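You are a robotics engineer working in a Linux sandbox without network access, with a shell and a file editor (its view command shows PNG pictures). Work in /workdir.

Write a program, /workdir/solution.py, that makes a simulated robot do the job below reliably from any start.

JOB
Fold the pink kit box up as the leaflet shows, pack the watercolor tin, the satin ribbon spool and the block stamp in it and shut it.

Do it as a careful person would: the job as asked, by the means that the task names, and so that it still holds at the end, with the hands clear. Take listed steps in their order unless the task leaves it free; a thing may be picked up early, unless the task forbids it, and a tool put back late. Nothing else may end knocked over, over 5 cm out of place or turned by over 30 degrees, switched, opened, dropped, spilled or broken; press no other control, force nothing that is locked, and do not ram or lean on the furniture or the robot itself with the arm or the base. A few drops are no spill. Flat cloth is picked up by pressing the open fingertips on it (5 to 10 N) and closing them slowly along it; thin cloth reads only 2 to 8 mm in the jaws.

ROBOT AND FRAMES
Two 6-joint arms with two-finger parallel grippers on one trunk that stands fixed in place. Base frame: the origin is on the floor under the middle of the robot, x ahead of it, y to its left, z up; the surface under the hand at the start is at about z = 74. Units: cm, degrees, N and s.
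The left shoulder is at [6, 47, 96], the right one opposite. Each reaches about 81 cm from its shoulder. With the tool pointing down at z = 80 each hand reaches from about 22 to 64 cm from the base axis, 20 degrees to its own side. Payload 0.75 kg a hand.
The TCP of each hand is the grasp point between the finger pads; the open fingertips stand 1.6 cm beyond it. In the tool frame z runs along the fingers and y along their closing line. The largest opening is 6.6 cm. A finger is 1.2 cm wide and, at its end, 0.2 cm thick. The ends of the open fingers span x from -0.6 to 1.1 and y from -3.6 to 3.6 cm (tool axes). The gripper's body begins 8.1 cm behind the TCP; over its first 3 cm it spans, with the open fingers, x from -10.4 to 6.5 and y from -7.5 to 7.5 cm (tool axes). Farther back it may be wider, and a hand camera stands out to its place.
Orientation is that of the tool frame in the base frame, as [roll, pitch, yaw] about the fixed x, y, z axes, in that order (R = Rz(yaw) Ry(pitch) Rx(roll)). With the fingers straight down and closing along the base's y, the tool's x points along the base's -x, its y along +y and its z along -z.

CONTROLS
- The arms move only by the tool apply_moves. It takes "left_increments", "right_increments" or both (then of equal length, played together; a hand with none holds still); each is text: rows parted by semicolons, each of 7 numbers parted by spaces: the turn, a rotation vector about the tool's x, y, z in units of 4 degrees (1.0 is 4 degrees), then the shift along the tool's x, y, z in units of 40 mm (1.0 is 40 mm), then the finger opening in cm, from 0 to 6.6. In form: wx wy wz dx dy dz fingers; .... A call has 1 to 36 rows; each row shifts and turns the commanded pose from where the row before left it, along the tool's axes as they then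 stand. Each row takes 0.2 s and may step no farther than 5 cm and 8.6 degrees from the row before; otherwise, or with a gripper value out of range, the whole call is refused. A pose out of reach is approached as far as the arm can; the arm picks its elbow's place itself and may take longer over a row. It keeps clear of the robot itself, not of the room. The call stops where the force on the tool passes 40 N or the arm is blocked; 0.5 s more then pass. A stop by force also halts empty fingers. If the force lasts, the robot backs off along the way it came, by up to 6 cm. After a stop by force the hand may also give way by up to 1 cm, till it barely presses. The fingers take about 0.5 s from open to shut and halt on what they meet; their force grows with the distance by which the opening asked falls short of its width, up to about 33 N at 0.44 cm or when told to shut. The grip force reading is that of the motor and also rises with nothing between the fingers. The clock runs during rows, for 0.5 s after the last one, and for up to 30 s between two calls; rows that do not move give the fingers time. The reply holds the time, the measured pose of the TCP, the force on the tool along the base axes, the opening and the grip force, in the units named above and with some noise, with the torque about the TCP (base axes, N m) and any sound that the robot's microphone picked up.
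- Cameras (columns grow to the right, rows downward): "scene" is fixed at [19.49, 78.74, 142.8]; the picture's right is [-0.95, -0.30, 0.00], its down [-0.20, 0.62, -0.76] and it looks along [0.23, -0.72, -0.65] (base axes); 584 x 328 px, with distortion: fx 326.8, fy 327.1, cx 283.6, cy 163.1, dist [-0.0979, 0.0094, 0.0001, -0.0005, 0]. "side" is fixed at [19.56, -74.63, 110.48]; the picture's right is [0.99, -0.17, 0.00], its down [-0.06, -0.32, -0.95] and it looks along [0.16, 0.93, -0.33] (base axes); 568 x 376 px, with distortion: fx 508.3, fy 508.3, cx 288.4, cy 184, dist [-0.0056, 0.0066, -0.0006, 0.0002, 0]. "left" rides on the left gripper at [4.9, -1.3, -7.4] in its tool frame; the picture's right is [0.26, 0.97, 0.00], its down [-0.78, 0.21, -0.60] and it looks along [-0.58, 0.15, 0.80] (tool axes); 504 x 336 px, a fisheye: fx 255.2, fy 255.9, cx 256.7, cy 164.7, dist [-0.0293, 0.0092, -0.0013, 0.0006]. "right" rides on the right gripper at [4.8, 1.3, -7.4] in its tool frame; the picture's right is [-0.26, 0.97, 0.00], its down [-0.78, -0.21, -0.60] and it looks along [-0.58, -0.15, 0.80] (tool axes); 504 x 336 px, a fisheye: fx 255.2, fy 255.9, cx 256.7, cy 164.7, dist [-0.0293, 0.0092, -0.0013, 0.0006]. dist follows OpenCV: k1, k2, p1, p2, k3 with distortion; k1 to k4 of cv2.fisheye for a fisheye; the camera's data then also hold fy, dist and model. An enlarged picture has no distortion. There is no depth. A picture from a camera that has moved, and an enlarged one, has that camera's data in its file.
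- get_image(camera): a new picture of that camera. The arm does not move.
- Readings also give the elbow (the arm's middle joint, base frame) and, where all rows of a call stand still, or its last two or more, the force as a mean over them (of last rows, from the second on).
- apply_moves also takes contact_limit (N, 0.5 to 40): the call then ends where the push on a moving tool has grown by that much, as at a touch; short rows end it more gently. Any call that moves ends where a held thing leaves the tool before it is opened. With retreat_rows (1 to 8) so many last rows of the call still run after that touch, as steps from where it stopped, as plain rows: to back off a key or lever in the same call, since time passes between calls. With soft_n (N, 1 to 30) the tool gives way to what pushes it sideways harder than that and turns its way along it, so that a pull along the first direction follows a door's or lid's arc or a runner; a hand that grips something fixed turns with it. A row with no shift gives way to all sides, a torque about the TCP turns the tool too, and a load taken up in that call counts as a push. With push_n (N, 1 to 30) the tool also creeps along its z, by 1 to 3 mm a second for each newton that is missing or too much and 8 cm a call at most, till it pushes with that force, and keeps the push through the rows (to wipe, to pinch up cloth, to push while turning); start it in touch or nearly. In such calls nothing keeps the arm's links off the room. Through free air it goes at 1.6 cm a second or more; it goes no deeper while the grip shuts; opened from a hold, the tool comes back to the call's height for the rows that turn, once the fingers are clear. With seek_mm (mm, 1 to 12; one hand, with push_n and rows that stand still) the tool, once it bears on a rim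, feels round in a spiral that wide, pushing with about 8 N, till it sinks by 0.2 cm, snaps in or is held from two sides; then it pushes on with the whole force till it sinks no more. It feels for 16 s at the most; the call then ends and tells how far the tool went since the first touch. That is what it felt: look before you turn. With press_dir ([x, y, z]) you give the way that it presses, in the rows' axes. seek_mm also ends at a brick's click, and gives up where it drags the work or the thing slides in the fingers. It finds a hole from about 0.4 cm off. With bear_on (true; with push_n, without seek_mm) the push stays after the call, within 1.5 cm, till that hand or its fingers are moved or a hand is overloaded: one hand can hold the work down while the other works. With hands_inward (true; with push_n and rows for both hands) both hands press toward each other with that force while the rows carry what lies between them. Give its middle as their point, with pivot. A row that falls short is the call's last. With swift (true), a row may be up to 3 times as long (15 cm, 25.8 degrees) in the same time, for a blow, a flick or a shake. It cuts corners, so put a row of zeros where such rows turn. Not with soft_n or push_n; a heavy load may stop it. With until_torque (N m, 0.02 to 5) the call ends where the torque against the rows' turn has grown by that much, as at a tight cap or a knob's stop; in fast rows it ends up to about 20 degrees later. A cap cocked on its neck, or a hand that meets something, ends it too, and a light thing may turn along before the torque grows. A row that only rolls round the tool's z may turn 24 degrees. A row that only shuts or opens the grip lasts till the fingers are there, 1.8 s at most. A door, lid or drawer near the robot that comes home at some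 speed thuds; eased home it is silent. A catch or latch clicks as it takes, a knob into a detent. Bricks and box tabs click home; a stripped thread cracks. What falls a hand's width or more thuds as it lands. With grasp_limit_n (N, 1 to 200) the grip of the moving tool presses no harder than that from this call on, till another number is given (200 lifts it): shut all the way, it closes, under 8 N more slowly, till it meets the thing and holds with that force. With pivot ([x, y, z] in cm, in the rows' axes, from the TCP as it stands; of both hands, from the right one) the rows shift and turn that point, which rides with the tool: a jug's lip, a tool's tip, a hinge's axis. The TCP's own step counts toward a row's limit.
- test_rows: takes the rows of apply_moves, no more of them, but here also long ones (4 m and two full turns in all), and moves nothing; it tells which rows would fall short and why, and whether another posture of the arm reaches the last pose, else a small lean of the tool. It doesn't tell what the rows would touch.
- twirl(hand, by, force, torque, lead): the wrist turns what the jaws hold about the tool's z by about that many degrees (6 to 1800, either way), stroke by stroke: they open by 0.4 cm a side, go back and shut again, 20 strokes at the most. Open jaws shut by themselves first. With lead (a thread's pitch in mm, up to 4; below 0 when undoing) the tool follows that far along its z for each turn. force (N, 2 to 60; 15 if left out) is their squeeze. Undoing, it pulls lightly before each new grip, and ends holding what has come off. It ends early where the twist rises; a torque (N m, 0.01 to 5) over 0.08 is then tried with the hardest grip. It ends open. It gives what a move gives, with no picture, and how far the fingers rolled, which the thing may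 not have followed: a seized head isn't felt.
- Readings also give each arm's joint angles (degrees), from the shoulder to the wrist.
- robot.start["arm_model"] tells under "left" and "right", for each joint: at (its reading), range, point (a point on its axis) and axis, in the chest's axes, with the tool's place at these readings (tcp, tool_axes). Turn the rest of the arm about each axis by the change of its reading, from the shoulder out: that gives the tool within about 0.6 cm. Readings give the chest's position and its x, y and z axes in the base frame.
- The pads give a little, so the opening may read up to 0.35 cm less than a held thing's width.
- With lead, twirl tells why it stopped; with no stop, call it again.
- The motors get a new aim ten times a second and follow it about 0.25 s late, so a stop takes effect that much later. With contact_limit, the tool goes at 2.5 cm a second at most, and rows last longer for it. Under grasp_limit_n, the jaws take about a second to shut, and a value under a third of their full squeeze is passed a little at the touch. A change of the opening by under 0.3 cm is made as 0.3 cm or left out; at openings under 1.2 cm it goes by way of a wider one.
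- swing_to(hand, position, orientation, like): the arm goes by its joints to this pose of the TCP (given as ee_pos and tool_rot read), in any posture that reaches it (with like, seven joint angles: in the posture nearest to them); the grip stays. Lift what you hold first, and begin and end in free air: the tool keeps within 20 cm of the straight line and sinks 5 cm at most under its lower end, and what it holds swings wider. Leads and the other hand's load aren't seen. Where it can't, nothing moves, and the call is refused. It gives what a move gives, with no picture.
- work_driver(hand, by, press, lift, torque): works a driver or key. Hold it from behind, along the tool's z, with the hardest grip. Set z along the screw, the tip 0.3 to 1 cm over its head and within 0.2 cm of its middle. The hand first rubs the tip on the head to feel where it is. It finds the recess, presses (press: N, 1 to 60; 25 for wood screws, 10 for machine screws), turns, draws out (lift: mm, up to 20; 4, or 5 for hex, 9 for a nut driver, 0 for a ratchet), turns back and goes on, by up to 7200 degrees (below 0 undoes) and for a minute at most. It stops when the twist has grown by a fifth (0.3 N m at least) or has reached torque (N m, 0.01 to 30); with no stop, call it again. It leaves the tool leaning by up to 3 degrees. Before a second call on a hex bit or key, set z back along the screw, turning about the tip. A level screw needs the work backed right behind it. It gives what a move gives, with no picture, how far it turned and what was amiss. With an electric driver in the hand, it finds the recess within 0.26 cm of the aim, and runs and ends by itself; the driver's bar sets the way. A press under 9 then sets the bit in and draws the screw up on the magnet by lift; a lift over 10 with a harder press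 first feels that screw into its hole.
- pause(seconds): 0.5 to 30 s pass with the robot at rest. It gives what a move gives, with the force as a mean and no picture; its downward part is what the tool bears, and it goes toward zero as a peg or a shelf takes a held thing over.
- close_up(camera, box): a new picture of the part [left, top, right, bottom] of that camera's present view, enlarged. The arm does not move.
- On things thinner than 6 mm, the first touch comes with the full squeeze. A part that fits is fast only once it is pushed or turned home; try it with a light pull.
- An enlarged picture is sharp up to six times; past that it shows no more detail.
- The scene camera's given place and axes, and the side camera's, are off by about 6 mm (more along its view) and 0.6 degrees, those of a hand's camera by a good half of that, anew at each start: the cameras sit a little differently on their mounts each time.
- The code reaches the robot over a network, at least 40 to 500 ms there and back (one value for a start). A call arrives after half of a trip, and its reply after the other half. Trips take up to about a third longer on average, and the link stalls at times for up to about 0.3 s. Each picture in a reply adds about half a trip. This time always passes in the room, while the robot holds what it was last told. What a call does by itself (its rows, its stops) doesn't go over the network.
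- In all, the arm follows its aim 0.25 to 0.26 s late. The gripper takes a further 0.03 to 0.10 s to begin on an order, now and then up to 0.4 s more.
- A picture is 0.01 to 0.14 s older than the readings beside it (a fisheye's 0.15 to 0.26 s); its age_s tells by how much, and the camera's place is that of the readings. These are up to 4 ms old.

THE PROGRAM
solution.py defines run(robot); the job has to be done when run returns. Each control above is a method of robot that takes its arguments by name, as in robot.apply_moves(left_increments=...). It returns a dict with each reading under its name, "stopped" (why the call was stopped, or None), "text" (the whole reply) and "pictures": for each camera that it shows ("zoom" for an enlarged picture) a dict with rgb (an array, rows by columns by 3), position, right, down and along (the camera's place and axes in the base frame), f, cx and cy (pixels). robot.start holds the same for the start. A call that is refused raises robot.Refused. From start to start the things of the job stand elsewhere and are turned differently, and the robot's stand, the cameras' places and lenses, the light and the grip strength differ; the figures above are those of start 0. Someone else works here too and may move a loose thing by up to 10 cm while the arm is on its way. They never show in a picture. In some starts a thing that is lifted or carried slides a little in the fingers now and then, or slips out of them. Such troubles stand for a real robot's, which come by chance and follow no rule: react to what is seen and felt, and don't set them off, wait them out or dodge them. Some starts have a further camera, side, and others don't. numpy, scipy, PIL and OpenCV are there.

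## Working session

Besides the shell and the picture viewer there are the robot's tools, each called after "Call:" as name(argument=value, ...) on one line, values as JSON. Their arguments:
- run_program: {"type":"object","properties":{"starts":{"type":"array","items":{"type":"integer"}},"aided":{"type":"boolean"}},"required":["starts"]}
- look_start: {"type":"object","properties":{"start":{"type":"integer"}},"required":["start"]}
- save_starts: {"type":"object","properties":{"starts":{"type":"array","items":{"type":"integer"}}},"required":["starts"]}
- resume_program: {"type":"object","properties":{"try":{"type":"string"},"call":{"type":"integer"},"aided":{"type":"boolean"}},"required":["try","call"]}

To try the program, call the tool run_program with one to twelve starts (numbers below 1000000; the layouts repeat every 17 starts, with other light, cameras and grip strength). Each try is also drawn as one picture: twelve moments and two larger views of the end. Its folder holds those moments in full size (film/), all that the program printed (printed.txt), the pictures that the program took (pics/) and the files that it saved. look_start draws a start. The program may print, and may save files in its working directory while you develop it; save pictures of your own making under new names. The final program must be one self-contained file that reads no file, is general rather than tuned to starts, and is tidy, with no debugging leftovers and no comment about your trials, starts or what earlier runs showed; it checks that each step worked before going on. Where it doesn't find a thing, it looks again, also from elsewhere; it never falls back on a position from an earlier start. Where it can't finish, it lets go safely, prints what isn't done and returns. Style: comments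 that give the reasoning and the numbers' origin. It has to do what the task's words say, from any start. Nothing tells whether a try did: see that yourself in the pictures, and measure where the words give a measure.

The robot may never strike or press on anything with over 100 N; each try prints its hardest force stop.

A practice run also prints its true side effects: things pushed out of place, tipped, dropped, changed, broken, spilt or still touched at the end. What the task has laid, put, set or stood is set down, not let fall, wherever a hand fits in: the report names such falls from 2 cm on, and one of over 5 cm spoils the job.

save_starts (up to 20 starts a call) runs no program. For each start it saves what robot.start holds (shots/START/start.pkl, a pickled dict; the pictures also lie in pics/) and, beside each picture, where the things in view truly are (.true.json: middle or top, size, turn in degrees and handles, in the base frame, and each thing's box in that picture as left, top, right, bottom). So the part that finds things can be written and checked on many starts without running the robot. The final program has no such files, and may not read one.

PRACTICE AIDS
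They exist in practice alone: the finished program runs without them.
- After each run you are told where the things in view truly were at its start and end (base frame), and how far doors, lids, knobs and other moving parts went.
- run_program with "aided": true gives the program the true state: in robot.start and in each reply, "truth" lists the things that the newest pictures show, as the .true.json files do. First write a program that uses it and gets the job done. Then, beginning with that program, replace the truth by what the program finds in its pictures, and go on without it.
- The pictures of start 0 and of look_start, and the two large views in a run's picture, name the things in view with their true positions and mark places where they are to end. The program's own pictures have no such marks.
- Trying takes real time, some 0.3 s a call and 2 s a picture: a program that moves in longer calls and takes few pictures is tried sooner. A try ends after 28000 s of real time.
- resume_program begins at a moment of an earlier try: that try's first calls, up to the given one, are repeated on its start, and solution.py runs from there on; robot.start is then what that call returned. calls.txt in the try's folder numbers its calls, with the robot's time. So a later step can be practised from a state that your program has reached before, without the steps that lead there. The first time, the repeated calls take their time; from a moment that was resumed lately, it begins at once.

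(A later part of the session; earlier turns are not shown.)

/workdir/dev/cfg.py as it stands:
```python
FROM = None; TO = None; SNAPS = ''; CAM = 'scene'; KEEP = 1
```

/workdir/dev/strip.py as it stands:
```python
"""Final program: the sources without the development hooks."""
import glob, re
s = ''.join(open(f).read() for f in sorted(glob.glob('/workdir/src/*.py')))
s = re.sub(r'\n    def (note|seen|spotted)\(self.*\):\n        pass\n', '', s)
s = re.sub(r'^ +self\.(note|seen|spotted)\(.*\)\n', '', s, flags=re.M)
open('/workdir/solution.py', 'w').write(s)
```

View /workdir/runs/097_start217/film.png

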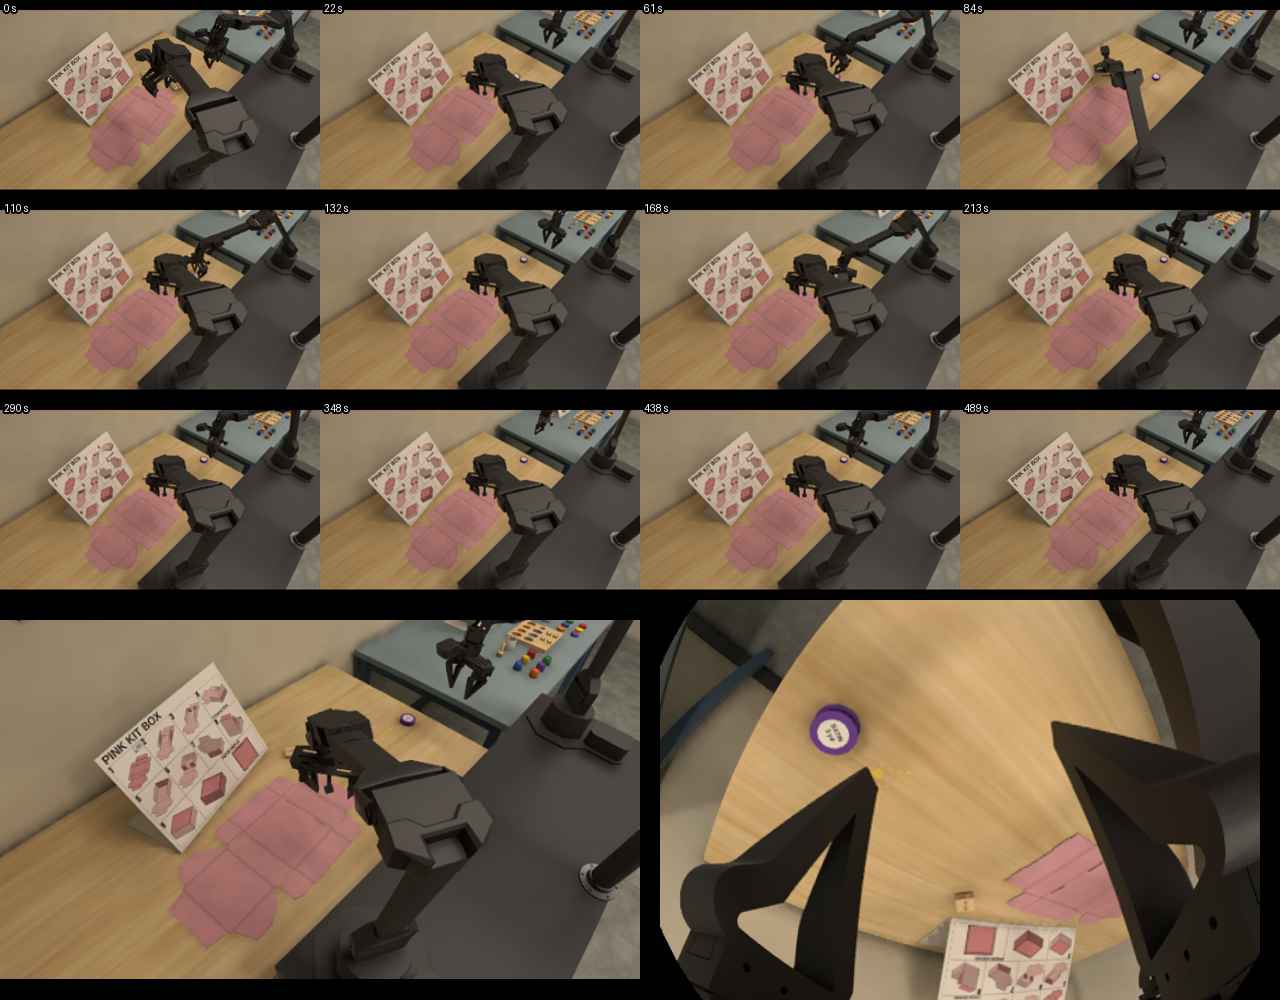

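```bash
cd /workdir && ls && wc -l src/* && cat build.sh && cat go.sh
```

```text
build.sh
dev
go.sh
keep
m.sh
pics
runs
shots
solution.py
src
start0
   201 src/a_base.py
   103 src/b_model.py
   170 src/c_arm.py
   287 src/d_track.py
    79 src/d_x_things.py
   149 src/e_bot.py
   216 src/e_see.py
   469 src/f_fold.py
   190 src/g_pack.py
   276 src/h_job.py
  2140 total
#!/bin/bash
# usage: build.sh [dev files...]   (no arguments: the final program)
cd /workdir; if [ $# -gt 0 ]; then cat src/*.py dev/hook.py "$@" > solution.py; else python3 dev/strip.py; fi
python3 -m py_compile solution.py && rm -rf __pycache__
#!/bin/bash
# go.sh "devfiles" [run mark|- -] [to]: builds a staged experiment and dry-runs it (NODRY=1 skips that)
cd /workdir
if [ "$2" = "-" ] || [ -z "$2" ]; then F=None; else F="('$2', '$3')"; fi
if [ -z "$4" ]; then T=None; else T="'$4'"; fi
echo "FROM = $F; TO = $T; SNAPS = '$SNAPS'; CAM = '${CAM:-scene}'; KEEP = ${KEEP:-1}" > dev/cfg.py; ./build.sh dev/cfg.py $1 && { [ -n "$NODRY" ] || python3 dev/dry.py ${START:-7}; }
[ "$F" != None ] && grep "MARK $3 " runs/$2/printed.txt runs/$2/log.txt -hs | cut -c1-40; true
```

```bash
cd /workdir && cat src/a_base.py src/b_model.py src/c_arm.py
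```

```text
import copy
import math
import re
from collections import Counter
from itertools import product

import numpy as np
import cv2
from scipy.spatial.transform import Rotation
from scipy.optimize import least_squares
from scipy.ndimage import map_coordinates


# ---------------------------------------------------------------- geometry (cm, degrees)

def vec(*x):
    return np.array(x, float)


def unit(v):
    v = np.asarray(v, float)
    return v / max(np.linalg.norm(v), 1e-12)


def rot(axis, deg):
    return cv2.Rodrigues(unit(axis) * np.radians(deg))[0]


def rotvec(R):
    return np.degrees(Rotation.from_matrix(R).as_rotvec())


def from_rotvec(w):
    return cv2.Rodrigues(np.radians(np.asarray(w, float)))[0]


def frame(R=None, p=(0, 0, 0)):
    T = np.eye(4)
    if R is not None:
        T[:3, :3] = R
    T[:3, 3] = p
    return T


def inv(T):
    return frame(T[:3, :3].T, -T[:3, :3].T @ T[:3, 3])


def apply(T, pts):
    return np.asarray(pts, float) @ T[:3, :3].T + T[:3, 3]


def turn_about(point, axis, deg):
    R = rot(axis, deg)
    return frame(R, np.asarray(point, float) - R @ point)


def twist(x):
    """Frame from a shift (x[:3]) and a rotation vector (x[3:6])."""
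    return frame(from_rotvec(x[3:6]), x[:3])


def untwist(T):
    return np.r_[T[:3, 3], rotvec(T[:3, :3])]


def blend(A, B, s):
    w = rotvec(A[:3, :3].T @ B[:3, :3])
    return frame(A[:3, :3] @ from_rotvec(w * s), A[:3, 3] + s * (B[:3, 3] - A[:3, 3]))


def gap_between(A, B):
    """Distance and angle between two poses."""
    return np.linalg.norm(A[:3, 3] - B[:3, 3]), np.linalg.norm(rotvec(A[:3, :3].T @ B[:3, :3]))


def shifted(T, d):
    return frame(T[:3, :3], T[:3, 3] + d)


def flat_pose(x, y, z, yaw):
    return frame(rot(Z, yaw), (x, y, z))


def yaw_of(T):
    return np.degrees(np.arctan2(T[1, 0], T[0, 0]))


def wrap(deg, period=360.0):
    return (deg + period / 2) % period - period / 2


X, Y, Z = np.eye(3)


# ---------------------------------------------------------------- cameras

class Picture:
    """A picture with its lens; pose takes camera axes (right, down, along) to the base frame."""

    def __init__(self, data):
        self.rgb = np.asarray(data["rgb"])
        self.h, self.w = self.rgb.shape[:2]
        u, _, vt = np.linalg.svd(np.array([data["right"], data["down"], data["along"]], float).T)
        self.pose = frame(u @ vt, data["position"])
        self.f = vec(data["f"], data.get("fy", data["f"]))
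        self.c = vec(data["cx"], data["cy"])
        self.fisheye = data.get("model") == "fisheye"
        self.dist = np.array(data["dist"], float) if data.get("dist") is not None else None

    def project(self, pts, pose=None):
        """Pixels of points; those behind the lens or past its valid field land far outside."""
        P = apply(inv(self.pose if pose is None else pose), pts)
        rho = np.maximum(np.hypot(P[..., 0], P[..., 1]), 1e-9)
        theta = np.arctan2(rho, P[..., 2])
        if self.fisheye:
            k, t2 = self.dist, theta ** 2
            xy = P[..., :2] * (theta * (1 + t2 * (k[0] + t2 * (k[1] + t2 * (k[2] + t2 * k[3])))) / rho)[..., None]
        else:
            xy = P[..., :2] / np.maximum(P[..., 2:], 1e-3)
            if self.dist is not None:
                xy = self._distort(np.clip(xy, -1.6, 1.6))
        return np.where((theta < 1.4)[..., None], xy * self.f + self.c, -1e4)

    def _distort(self, xy):
        k1, k2, p1, p2, k3 = self.dist
        x, y = xy[..., 0], xy[..., 1]
        r2 = x * x + y * y
        g = 1 + r2 * (k1 + r2 * (k2 + r2 * k3))
        return np.stack([x * g + 2 * p1 * x * y + p2 * (r2 + 2 * x * x),
                         y * g + p1 * (r2 + 2 * y * y) + 2 * p2 * x * y], -1)

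    def rays(self, px, pose=None):
        xy = (np.asarray(px, float) - self.c) / self.f
        if self.fisheye:
            rho = np.maximum(np.hypot(xy[..., 0], xy[..., 1]), 1e-9)
            k, theta = self.dist, rho.copy()
            for _ in range(8):
                t2 = theta ** 2
                theta = rho / (1 + t2 * (k[0] + t2 * (k[1] + t2 * (k[2] + t2 * k[3]))))
            d = np.concatenate([xy * (np.sin(theta) / rho)[..., None], np.cos(theta)[..., None]], -1)
        else:
            und = xy.copy()
            if self.dist is not None:
                for _ in range(12):
                    und += xy - self._distort(und)
            d = np.concatenate([und, np.ones_like(und[..., :1])], -1)
            d /= np.linalg.norm(d, axis=-1, keepdims=True)
        return d @ (self.pose if pose is None else pose)[:3, :3].T

    def inside(self, px, margin=2):
        return ((px[..., 0] >= margin) & (px[..., 0] <= self.w - 1 - margin) &
                (px[..., 1] >= margin) & (px[..., 1] <= self.h - 1 - margin))


# ---------------------------------------------------------------- arm kinematics

class Chain:
    """The six working joints of an arm (the model's third joint is fixed), in the base frame."""
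    USED = [0, 1, 3, 4, 5, 6]

    def __init__(self, start, side):
        m = start["arm_model"][side]
        chest = frame(np.array(start["chest axes"], float).T, start["chest position"])
        self.q0 = np.array(m["at"], float)[self.USED]
        self.lo, self.hi = np.array(m["range"], float)[self.USED].T
        self.points = apply(chest, np.array(m["point"], float)[self.USED])
        self.axes = np.array([unit(chest[:3, :3] @ m["axis"][i]) for i in self.USED])
        u, _, vt = np.linalg.svd(np.array(m["tool_axes"], float).T)
        self.tool0 = chest @ frame(u @ vt, m["tcp"])

    def links(self, q):
        """Tool pose, and each joint's point and axis."""
        T, points, axes = np.eye(4), [], []
        for p, a, d in zip(self.points, self.axes, np.asarray(q) - self.q0):
            points.append(apply(T, p))
            axes.append(T[:3, :3] @ a)
            T = T @ turn_about(p, a, d)
        return T @ self.tool0, np.array(points), np.array(axes)

    def fk(self, q):
        return self.links(q)[0]

    def jacobian(self, q):
        """Tool pose and its change (cm, degrees; base axes) for a degree of each joint."""
        T, points, axes = self.links(q)
        return T, np.vstack([np.radians(np.cross(axes, T[:3, 3] - points)).T, axes.T])

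    def ik(self, goal, q, steps=30):
        """Joints nearest to q that reach goal, and the remaining miss (cm; a degree counts 0.2)."""
        q = np.array(q, float)
        weight = vec(1, 1, 1, 0.2, 0.2, 0.2)
        for _ in range(steps):
            T, J = self.jacobian(q)
            e = weight * np.r_[goal[:3, 3] - T[:3, 3], rotvec(goal[:3, :3] @ T[:3, :3].T)]
            if np.linalg.norm(e) < 2e-3:
                break
            J = J * weight[:, None]
            dq = np.linalg.solve(J.T @ J + 1e-5 * np.eye(6), J.T @ e)
            q = np.clip(q + dq / max(1.0, np.abs(dq).max() / 20), self.lo, self.hi)
        return q, np.linalg.norm(e)


# ---------------------------------------------------------------- the kit box
# Box frame: origin in the middle of the floor panel, in the board's middle plane; x (u) across
# the blank, y (v) toward the lid, z up. Sizes are those of the die-cut, measured on the flat blank.

HALF = 0.14                    # half the board's thickness
SIDE_U, WALL_V, EAR_V, HEIGHT = 8.65, 7.65, 7.33, 6.3
LID_U, LID_LEN, ROLL = 8.22, 14.3, 0.67


class Panel:
    """Outline in the flat blank, starting with the two ends of the hinge; cut lists the free edges."""

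    def __init__(self, parent, hinge, axis, outline, creases=()):
        self.parent, self.hinge, self.axis = parent, vec(*hinge, 0), np.asarray(axis, float)
        self.outline = np.array(outline, float)
        self.cut = [i for i in range(1, len(outline)) if i not in creases]


def make_panels():
    def mirrored(half):
        return [(-half[0][0], half[0][1])] + half + [(-u, v) for u, v in half[:0:-1]]

    top = WALL_V + HEIGHT
    p = {"floor": Panel(None, (0, 0), Z, mirrored([(SIDE_U, -WALL_V), (SIDE_U, WALL_V)]), (1, 2, 3))}
    for s, n in ((-1, "L"), (1, "R")):
        p["side" + n] = Panel("floor", (s * SIDE_U, 0), -s * Y, [
            (s * SIDE_U, -EAR_V), (s * SIDE_U, EAR_V), (s * 14.88, EAR_V), (s * 14.88, -EAR_V)], (1, 3))
        for e, m in ((-1, "front"), (1, "back")):
            p[m + "ear" + n] = Panel("side" + n, (s * 11.8, e * EAR_V), e * X, [(s * u, e * v) for u, v in [
                (8.92, EAR_V), (14.72, EAR_V), (14.72, 11.3), (13.72, 13.22), (8.92, 13.22)]])
    p["front"] = Panel("floor", (0, -WALL_V), -X, mirrored([(8.72, -WALL_V), (8.72, -top)]), (2,))
    p["rim"] = Panel("front", (0, -top), -X, mirrored([(8.35, -top), (8.35, -top - ROLL)]), (2,))
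    p["inner"] = Panel("rim", (0, -top - ROLL), -X, mirrored([
        (8.35, -top - ROLL), (8.1, -20.6), (6.5, -20.6), (6.3, -20.87), (3.2, -20.87), (3.0, -20.6)]))
    p["back"] = Panel("floor", (0, WALL_V), X, mirrored([(8.62, WALL_V), (8.62, top)]), (2,))
    p["lid"] = Panel("back", (0, top), X, mirrored([(LID_U, top), (LID_U, top + LID_LEN)]), (1, 2, 3))
    for s, n in ((-1, "L"), (1, "R")):
        p["wing" + n] = Panel("lid", (s * LID_U, 21), -s * Y, [(s * u, v) for u, v in [
            (LID_U, 14.63), (LID_U, 27.55), (13.65, 25.5), (13.65, 20.7), (12.6, 18.8), (11.4, 17.0),
            (10.25, 15.6), (9.1, 14.8)]])
    p["flap"] = Panel("lid", (0, top + LID_LEN), X, mirrored([(7.7, top + LID_LEN), (6.57, 33.7)]))
    return p


PANELS = make_panels()
HINGES = [n for n in PANELS if n != "floor"]


def panel_frames(angles):
    """For each panel the frame that takes flat-blank points to the box frame."""
    frames = {"floor": np.eye(4)}
    for n in HINGES:
        p = PANELS[n]
        frames[n] = frames[p.parent] @ turn_about(p.hinge, p.axis, angles[n])
    return frames


def in_polygon(poly, pts):
    x, y = pts[:, 0, None], pts[:, 1, None]
    a, b = poly, np.roll(poly, -1, 0)
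    crossing = (a[:, 1] > y) != (b[:, 1] > y)
    at = a[:, 0] + (y - a[:, 1]) * (b[:, 0] - a[:, 0]) / np.where(b[:, 1] == a[:, 1], 1e-9, b[:, 1] - a[:, 1])
    return (crossing & (x < at)).sum(1) % 2 == 1


def first_panel(frames, origin, dirs):
    """Distance along each ray (box frame) to the first panel; infinite where it meets none."""
    best = np.full(len(dirs), np.inf)
    for n, p in PANELS.items():
        back = inv(frames[n])
        o, d = apply(back, origin), dirs @ back[:3, :3].T
        t = (np.sign(o[2]) * HALF - o[2]) / np.where(np.abs(d[:, 2]) < 1e-6, 1e-6, d[:, 2])
        hit = (t > 0) & (t < best) & in_polygon(p.outline, o[:2] + d[:, :2] * t[:, None])
        best[hit] = t[hit]
    return best


def edge_samples(spacing=0.5):
    """Points along all edges: panel index, flat position, outward normal, and face (a cut edge
    has an entry for each of its two faces, -1 and 1; a crease has one, 0)."""
    out = []
    for i, p in enumerate(PANELS.values()):
        poly = p.outline
        turn = np.sign(np.sum(poly[:, 0] * np.roll(poly[:, 1], -1) - poly[:, 1] * np.roll(poly[:, 0], -1)))
        for k in range(len(poly)):
            a, b = poly[k], poly[(k + 1) % len(poly)]
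            count = int(np.linalg.norm(b - a) / spacing)
            t = unit(b - a)
            out += [(i, *(a + (b - a) * (j + 0.5) / count), 0, turn * t[1], -turn * t[0], 0, face)
                    for j in range(count) for face in ((-1, 1) if k in p.cut else (0,))]
    a = np.array(out, float)
    return a[:, 0].astype(int), a[:, 1:4], a[:, 4:7], a[:, 7]


EDGE_PANEL, EDGE_POINT, EDGE_NORMAL, EDGE_FACE = edge_samples()


def place(frames, panel, pts):
    """Flat-blank points of the given panels in the box frame."""
    T = np.array([frames[n] for n in PANELS])[panel]
    return np.einsum("nij,nj->ni", T[:, :3, :3], pts) + T[:, :3, 3]


# ---------------------------------------------------------------- one arm: where it is, how to aim it

DOWN = np.diag([-1.0, 1.0, -1.0])      # fingers down, closing along the base's y
TIP = vec(0.33, 0, 1.6)                # middle of the fingers' end edge, in the tool frame
WRIST = vec(0, 0, -20)                 # where the last three joints meet, in the tool frame
ARM_LENGTH = 58.0                      # shoulder to wrist, with the elbow still a little bent
OPEN = 6.6
STIFFNESS = vec(0.85, 4.0, 4.0, 1.3, 0.7, 0.18)      # N m for a degree that a joint trails its command


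class Trouble(Exception):
    """The job cannot go on."""


class Slipped(Trouble):
    """A carried thing has left the fingers."""


def gravity_torque(tool, points, axes):
    """N m on each joint, from rough link masses (kg); the filters scale it to the real arm."""
    masses = [(1, 0.8, 0.3 * points[1] + 0.7 * points[2]), (2, 0.32, (points[2] + points[3]) / 2),
              (3, 0.41, (points[3] + points[4]) / 2), (4, 0.12, (points[4] + points[5]) / 2),
              (5, 0.6, apply(tool, (-1.5, 0, -11)))]
    lever = np.zeros((6, 3))
    for link, m, p in masses:
        lever[:link + 1] += m * (p - points[:link + 1])
    return -0.0981 * (axes[:, 0] * lever[:, 1] - axes[:, 1] * lever[:, 0])


def lean_and_twist(R):
    """An orientation as a lean of the fingers from straight down (rotation vector) after a twist."""
    axis = np.cross(-Z, R[:, 2])
    lean = unit(axis) * np.degrees(np.arctan2(np.linalg.norm(axis), -R[2, 2]))
    return np.r_[lean, yaw_of(from_rotvec(-lean) @ R @ DOWN.T)]


def carried(r):
    """Takes a shift and turn about a point to the shift and turn of the point r away from it."""
    K = np.eye(6)
    K[:3, 3:] = np.radians(np.cross(np.eye(3), r)).T
    return K


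def nudged(T, e):
    """T shifted by e[:3] and turned by e[3:] about its own origin, in base axes."""
    return frame(from_rotvec(e[3:6]) @ T[:3, :3], T[:3, 3] + e[:3])


class Arm:
    """Two linear models stand between a wish and a command, both learnt while working.

    The true hand differs from its reading by offsets of the tool, the foot and the joints and by
    flex under weight (`offsets`, kept by the Tracker). The reading trails the command by each
    joint's friction, by sag and by what is unknown of the first command (`lag`, kept here).
    """
    OFFSET_SD = np.r_[0.4, 0.4, 0.4, 0.7, 0.7, 3.0, 0.4, 0.4, 0.4, 0.4, 0.4, 0.4,
                      0.8, 0.8, 0.8, 2.0, 2.0, 0.1, 0.2, 0.8, 0.8, 0.5]

    def __init__(self, start, side):
        self.side, self.chain = side, Chain(start, side)
        self.offsets = np.zeros(len(self.OFFSET_SD))
        self.mount = np.eye(4)          # error of the camera's seat, in the tool frame
        self.q = self.chain.q0
        self.update(start)
        self.gap = OPEN
        # Dead bands (degrees), first command's error, sag (degrees per N m), local bias.
        self.lag = np.r_[0.09, 0.78, 0.35, 0.12, 0.18, 0.13, np.zeros(6), 0.15, 0.1, 0.55, 0.45, -0.2, np.zeros(6)]
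        self.lag_cov = np.diag(np.r_[0.04, 0.12, 0.12, 0.08, 0.08, 0.06, np.zeros(6),
                                     0.04, 0.1, 0.5, 0.5, 0.7, [0.1] * 6] ** 2)
        self.touching = False
        self.restart()
        self.give_up()

    def update(self, reply):
        s = self.side
        self.read = frame(Rotation.from_euler("xyz", reply[s + "_tool_rot"], degrees=True).as_matrix(),
                          reply[s + "_ee_pos"])
        self.q = self.chain.ik(self.read, np.array(reply[s + "_joint angles"])[Chain.USED], 3)[0]
        self.opening = reply[s + "_finger_gap"]
        self.force = np.array(reply[s + "_force"], float)

    def offset_basis(self, q):
        T, J = self.chain.jacobian(q)
        g = gravity_torque(*self.chain.links(q))
        return np.hstack([np.kron(np.eye(2), T[:3, :3]), carried(T[:3, 3] - self.chain.points[1]),
                          J[:, :5], (J * g)[:, 1:]])

    def true(self):
        """Where the tool truly is."""
        return nudged(self.read, self.offset_basis(self.q) @ self.offsets)

    def solve(self, pose, q):
        """Joint readings at which the tool truly has this pose, and the miss."""
        for _ in range(2):
            e = self.offset_basis(q) @ self.offsets
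            q, miss = self.chain.ik(frame(from_rotvec(-e[3:]) @ pose[:3, :3], pose[:3, 3] - e[:3]), q)
        return q, miss

    def way_to(self, point):
        """The level direction from the shoulder to a point, and how far that is."""
        away = (point - self.chain.points[1]) * (1, 1, 0)
        return unit(away), np.linalg.norm(away)

    def in_reach(self, pose):
        """The pose, drawn level toward the shoulder as far as it is beyond the arm's length."""
        wrist = apply(pose, WRIST)
        way, far = self.way_to(wrist)
        most = np.sqrt(max(ARM_LENGTH ** 2 - (wrist[2] - self.chain.points[1, 2]) ** 2, 0))
        return shifted(pose, min(most - far, 0) * way)

    def strain(self, pose):
        """A cost for the posture at this pose: stretched, near a joint's end, or with the wrist
        straight, where it would spin. Infinite where the pose is out of easy reach."""
        away = apply(pose, WRIST) - self.chain.points[1]
        spin, azimuth = lean_and_twist(pose[:3, :3])[3], np.degrees(np.arctan2(away[1], away[0]))
        if np.linalg.norm(away) > ARM_LENGTH or abs(spin) > 140:
            return np.inf
        s = self.chain.axes[0, 2]
        q, miss = self.chain.ik(pose, (s * azimuth, 30, 80, 0, 60, np.clip(s * (azimuth - spin), -170, 170)), 12)
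        if miss > 0.1 or not (q[1] < 68 and 12 < q[4] < 115 and abs(q[3]) < 85 and abs(q[5]) < 160):
            return np.inf
        return max(45 - q[2], 0) / 10 + max(35 - q[4], 0) / 10 + abs(q[5]) / 90

    def lag_basis(self, q, friction):
        T, J = self.chain.jacobian(q)
        g = gravity_torque(*self.chain.links(q))
        soft_inverse = np.linalg.solve(J.T @ J + 2e-3 * np.eye(6), J.T)
        return np.hstack([-np.diag(friction), soft_inverse @ carried(T[:3, 3] - self.anchor),
                          np.diag(g)[:, 1:], np.eye(6)])

    def row(self, pose, gap, load):
        """The row that brings the tool truly to pose; commands lead by the lag and by the load."""
        q, miss = self.solve(pose, self.q_wish)
        if miss > 0.3:
            raise Trouble("the %s hand cannot reach %s" % (self.side, np.round(pose[:3, 3], 1)))
        step = q - self.q_wish
        lead = self.chain.jacobian(q)[1].T @ (load * vec(1, 1, 1, *[np.pi / 180] * 3)) * 0.573 / STIFFNESS
        self.friction = np.clip(self.friction + (step + 0.2 * (lead - self.lead)) / 0.12, -1, 1)
        self.load, self.lead = load, lead
        self.lag_cov[17:, 17:] += np.eye(6) * 0.0012 * np.abs(step).max()
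        self.q_cmd = q + lead - self.lag_basis(q, self.friction) @ self.lag
        new = self.chain.fk(self.q_cmd)
        x = untwist(inv(self.cmd) @ new)
        x /= max(1.0, np.linalg.norm(x[:3]) / 4.9, np.linalg.norm(x[3:]) / 8.5)
        self.cmd, self.q_wish, self.wish, self.gap = self.cmd @ twist(x), q, pose, gap
        return " ".join("%.5f" % v for v in (*x[3:] / 4, *x[:3] / 4, gap))

    def learn_lag(self):
        """After a move through free air, the lag that was left tells the model's terms."""
        H = self.lag_basis(self.q, self.friction)
        noise = np.diag(0.07 ** 2 + ((1 - np.abs(self.friction)) * self.lag[:6]) ** 2)
        K = self.lag_cov @ H.T @ np.linalg.inv(H @ self.lag_cov @ H.T + noise)
        self.lag = self.lag + K @ (self.q - self.q_cmd - H @ self.lag)
        self.lag_cov = self.lag_cov - K @ H @ self.lag_cov

    def restart(self):
        """At the start and after a stop, the command is the one that just bears the arm where it is."""
        self.anchor = self.read[:3, 3].copy()
        self.friction = np.zeros(6)     # the side of its dead band that each joint is on, -1 to 1
        self.lag[6:12] = self.lag_cov[6:12, :] = self.lag_cov[:, 6:12] = 0
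        self.lag_cov[6:12, 6:12] = np.diag([0.25, 0.25, 0.4, 0.7, 0.7, 0.4]) ** 2
        self.cmd = self.chain.fk(self.q - self.lag_basis(self.q, self.friction) @ self.lag)

    def give_up(self):
        """The wish becomes the pose where the tool is, with no load."""
        self.q_wish, self.wish = self.q.copy(), self.true()
        self.load = np.zeros(6)         # what the tool is asked to exert: N and N cm about the TCP
        self.lead = np.zeros(6)         # the joints' lead that exerts it
```

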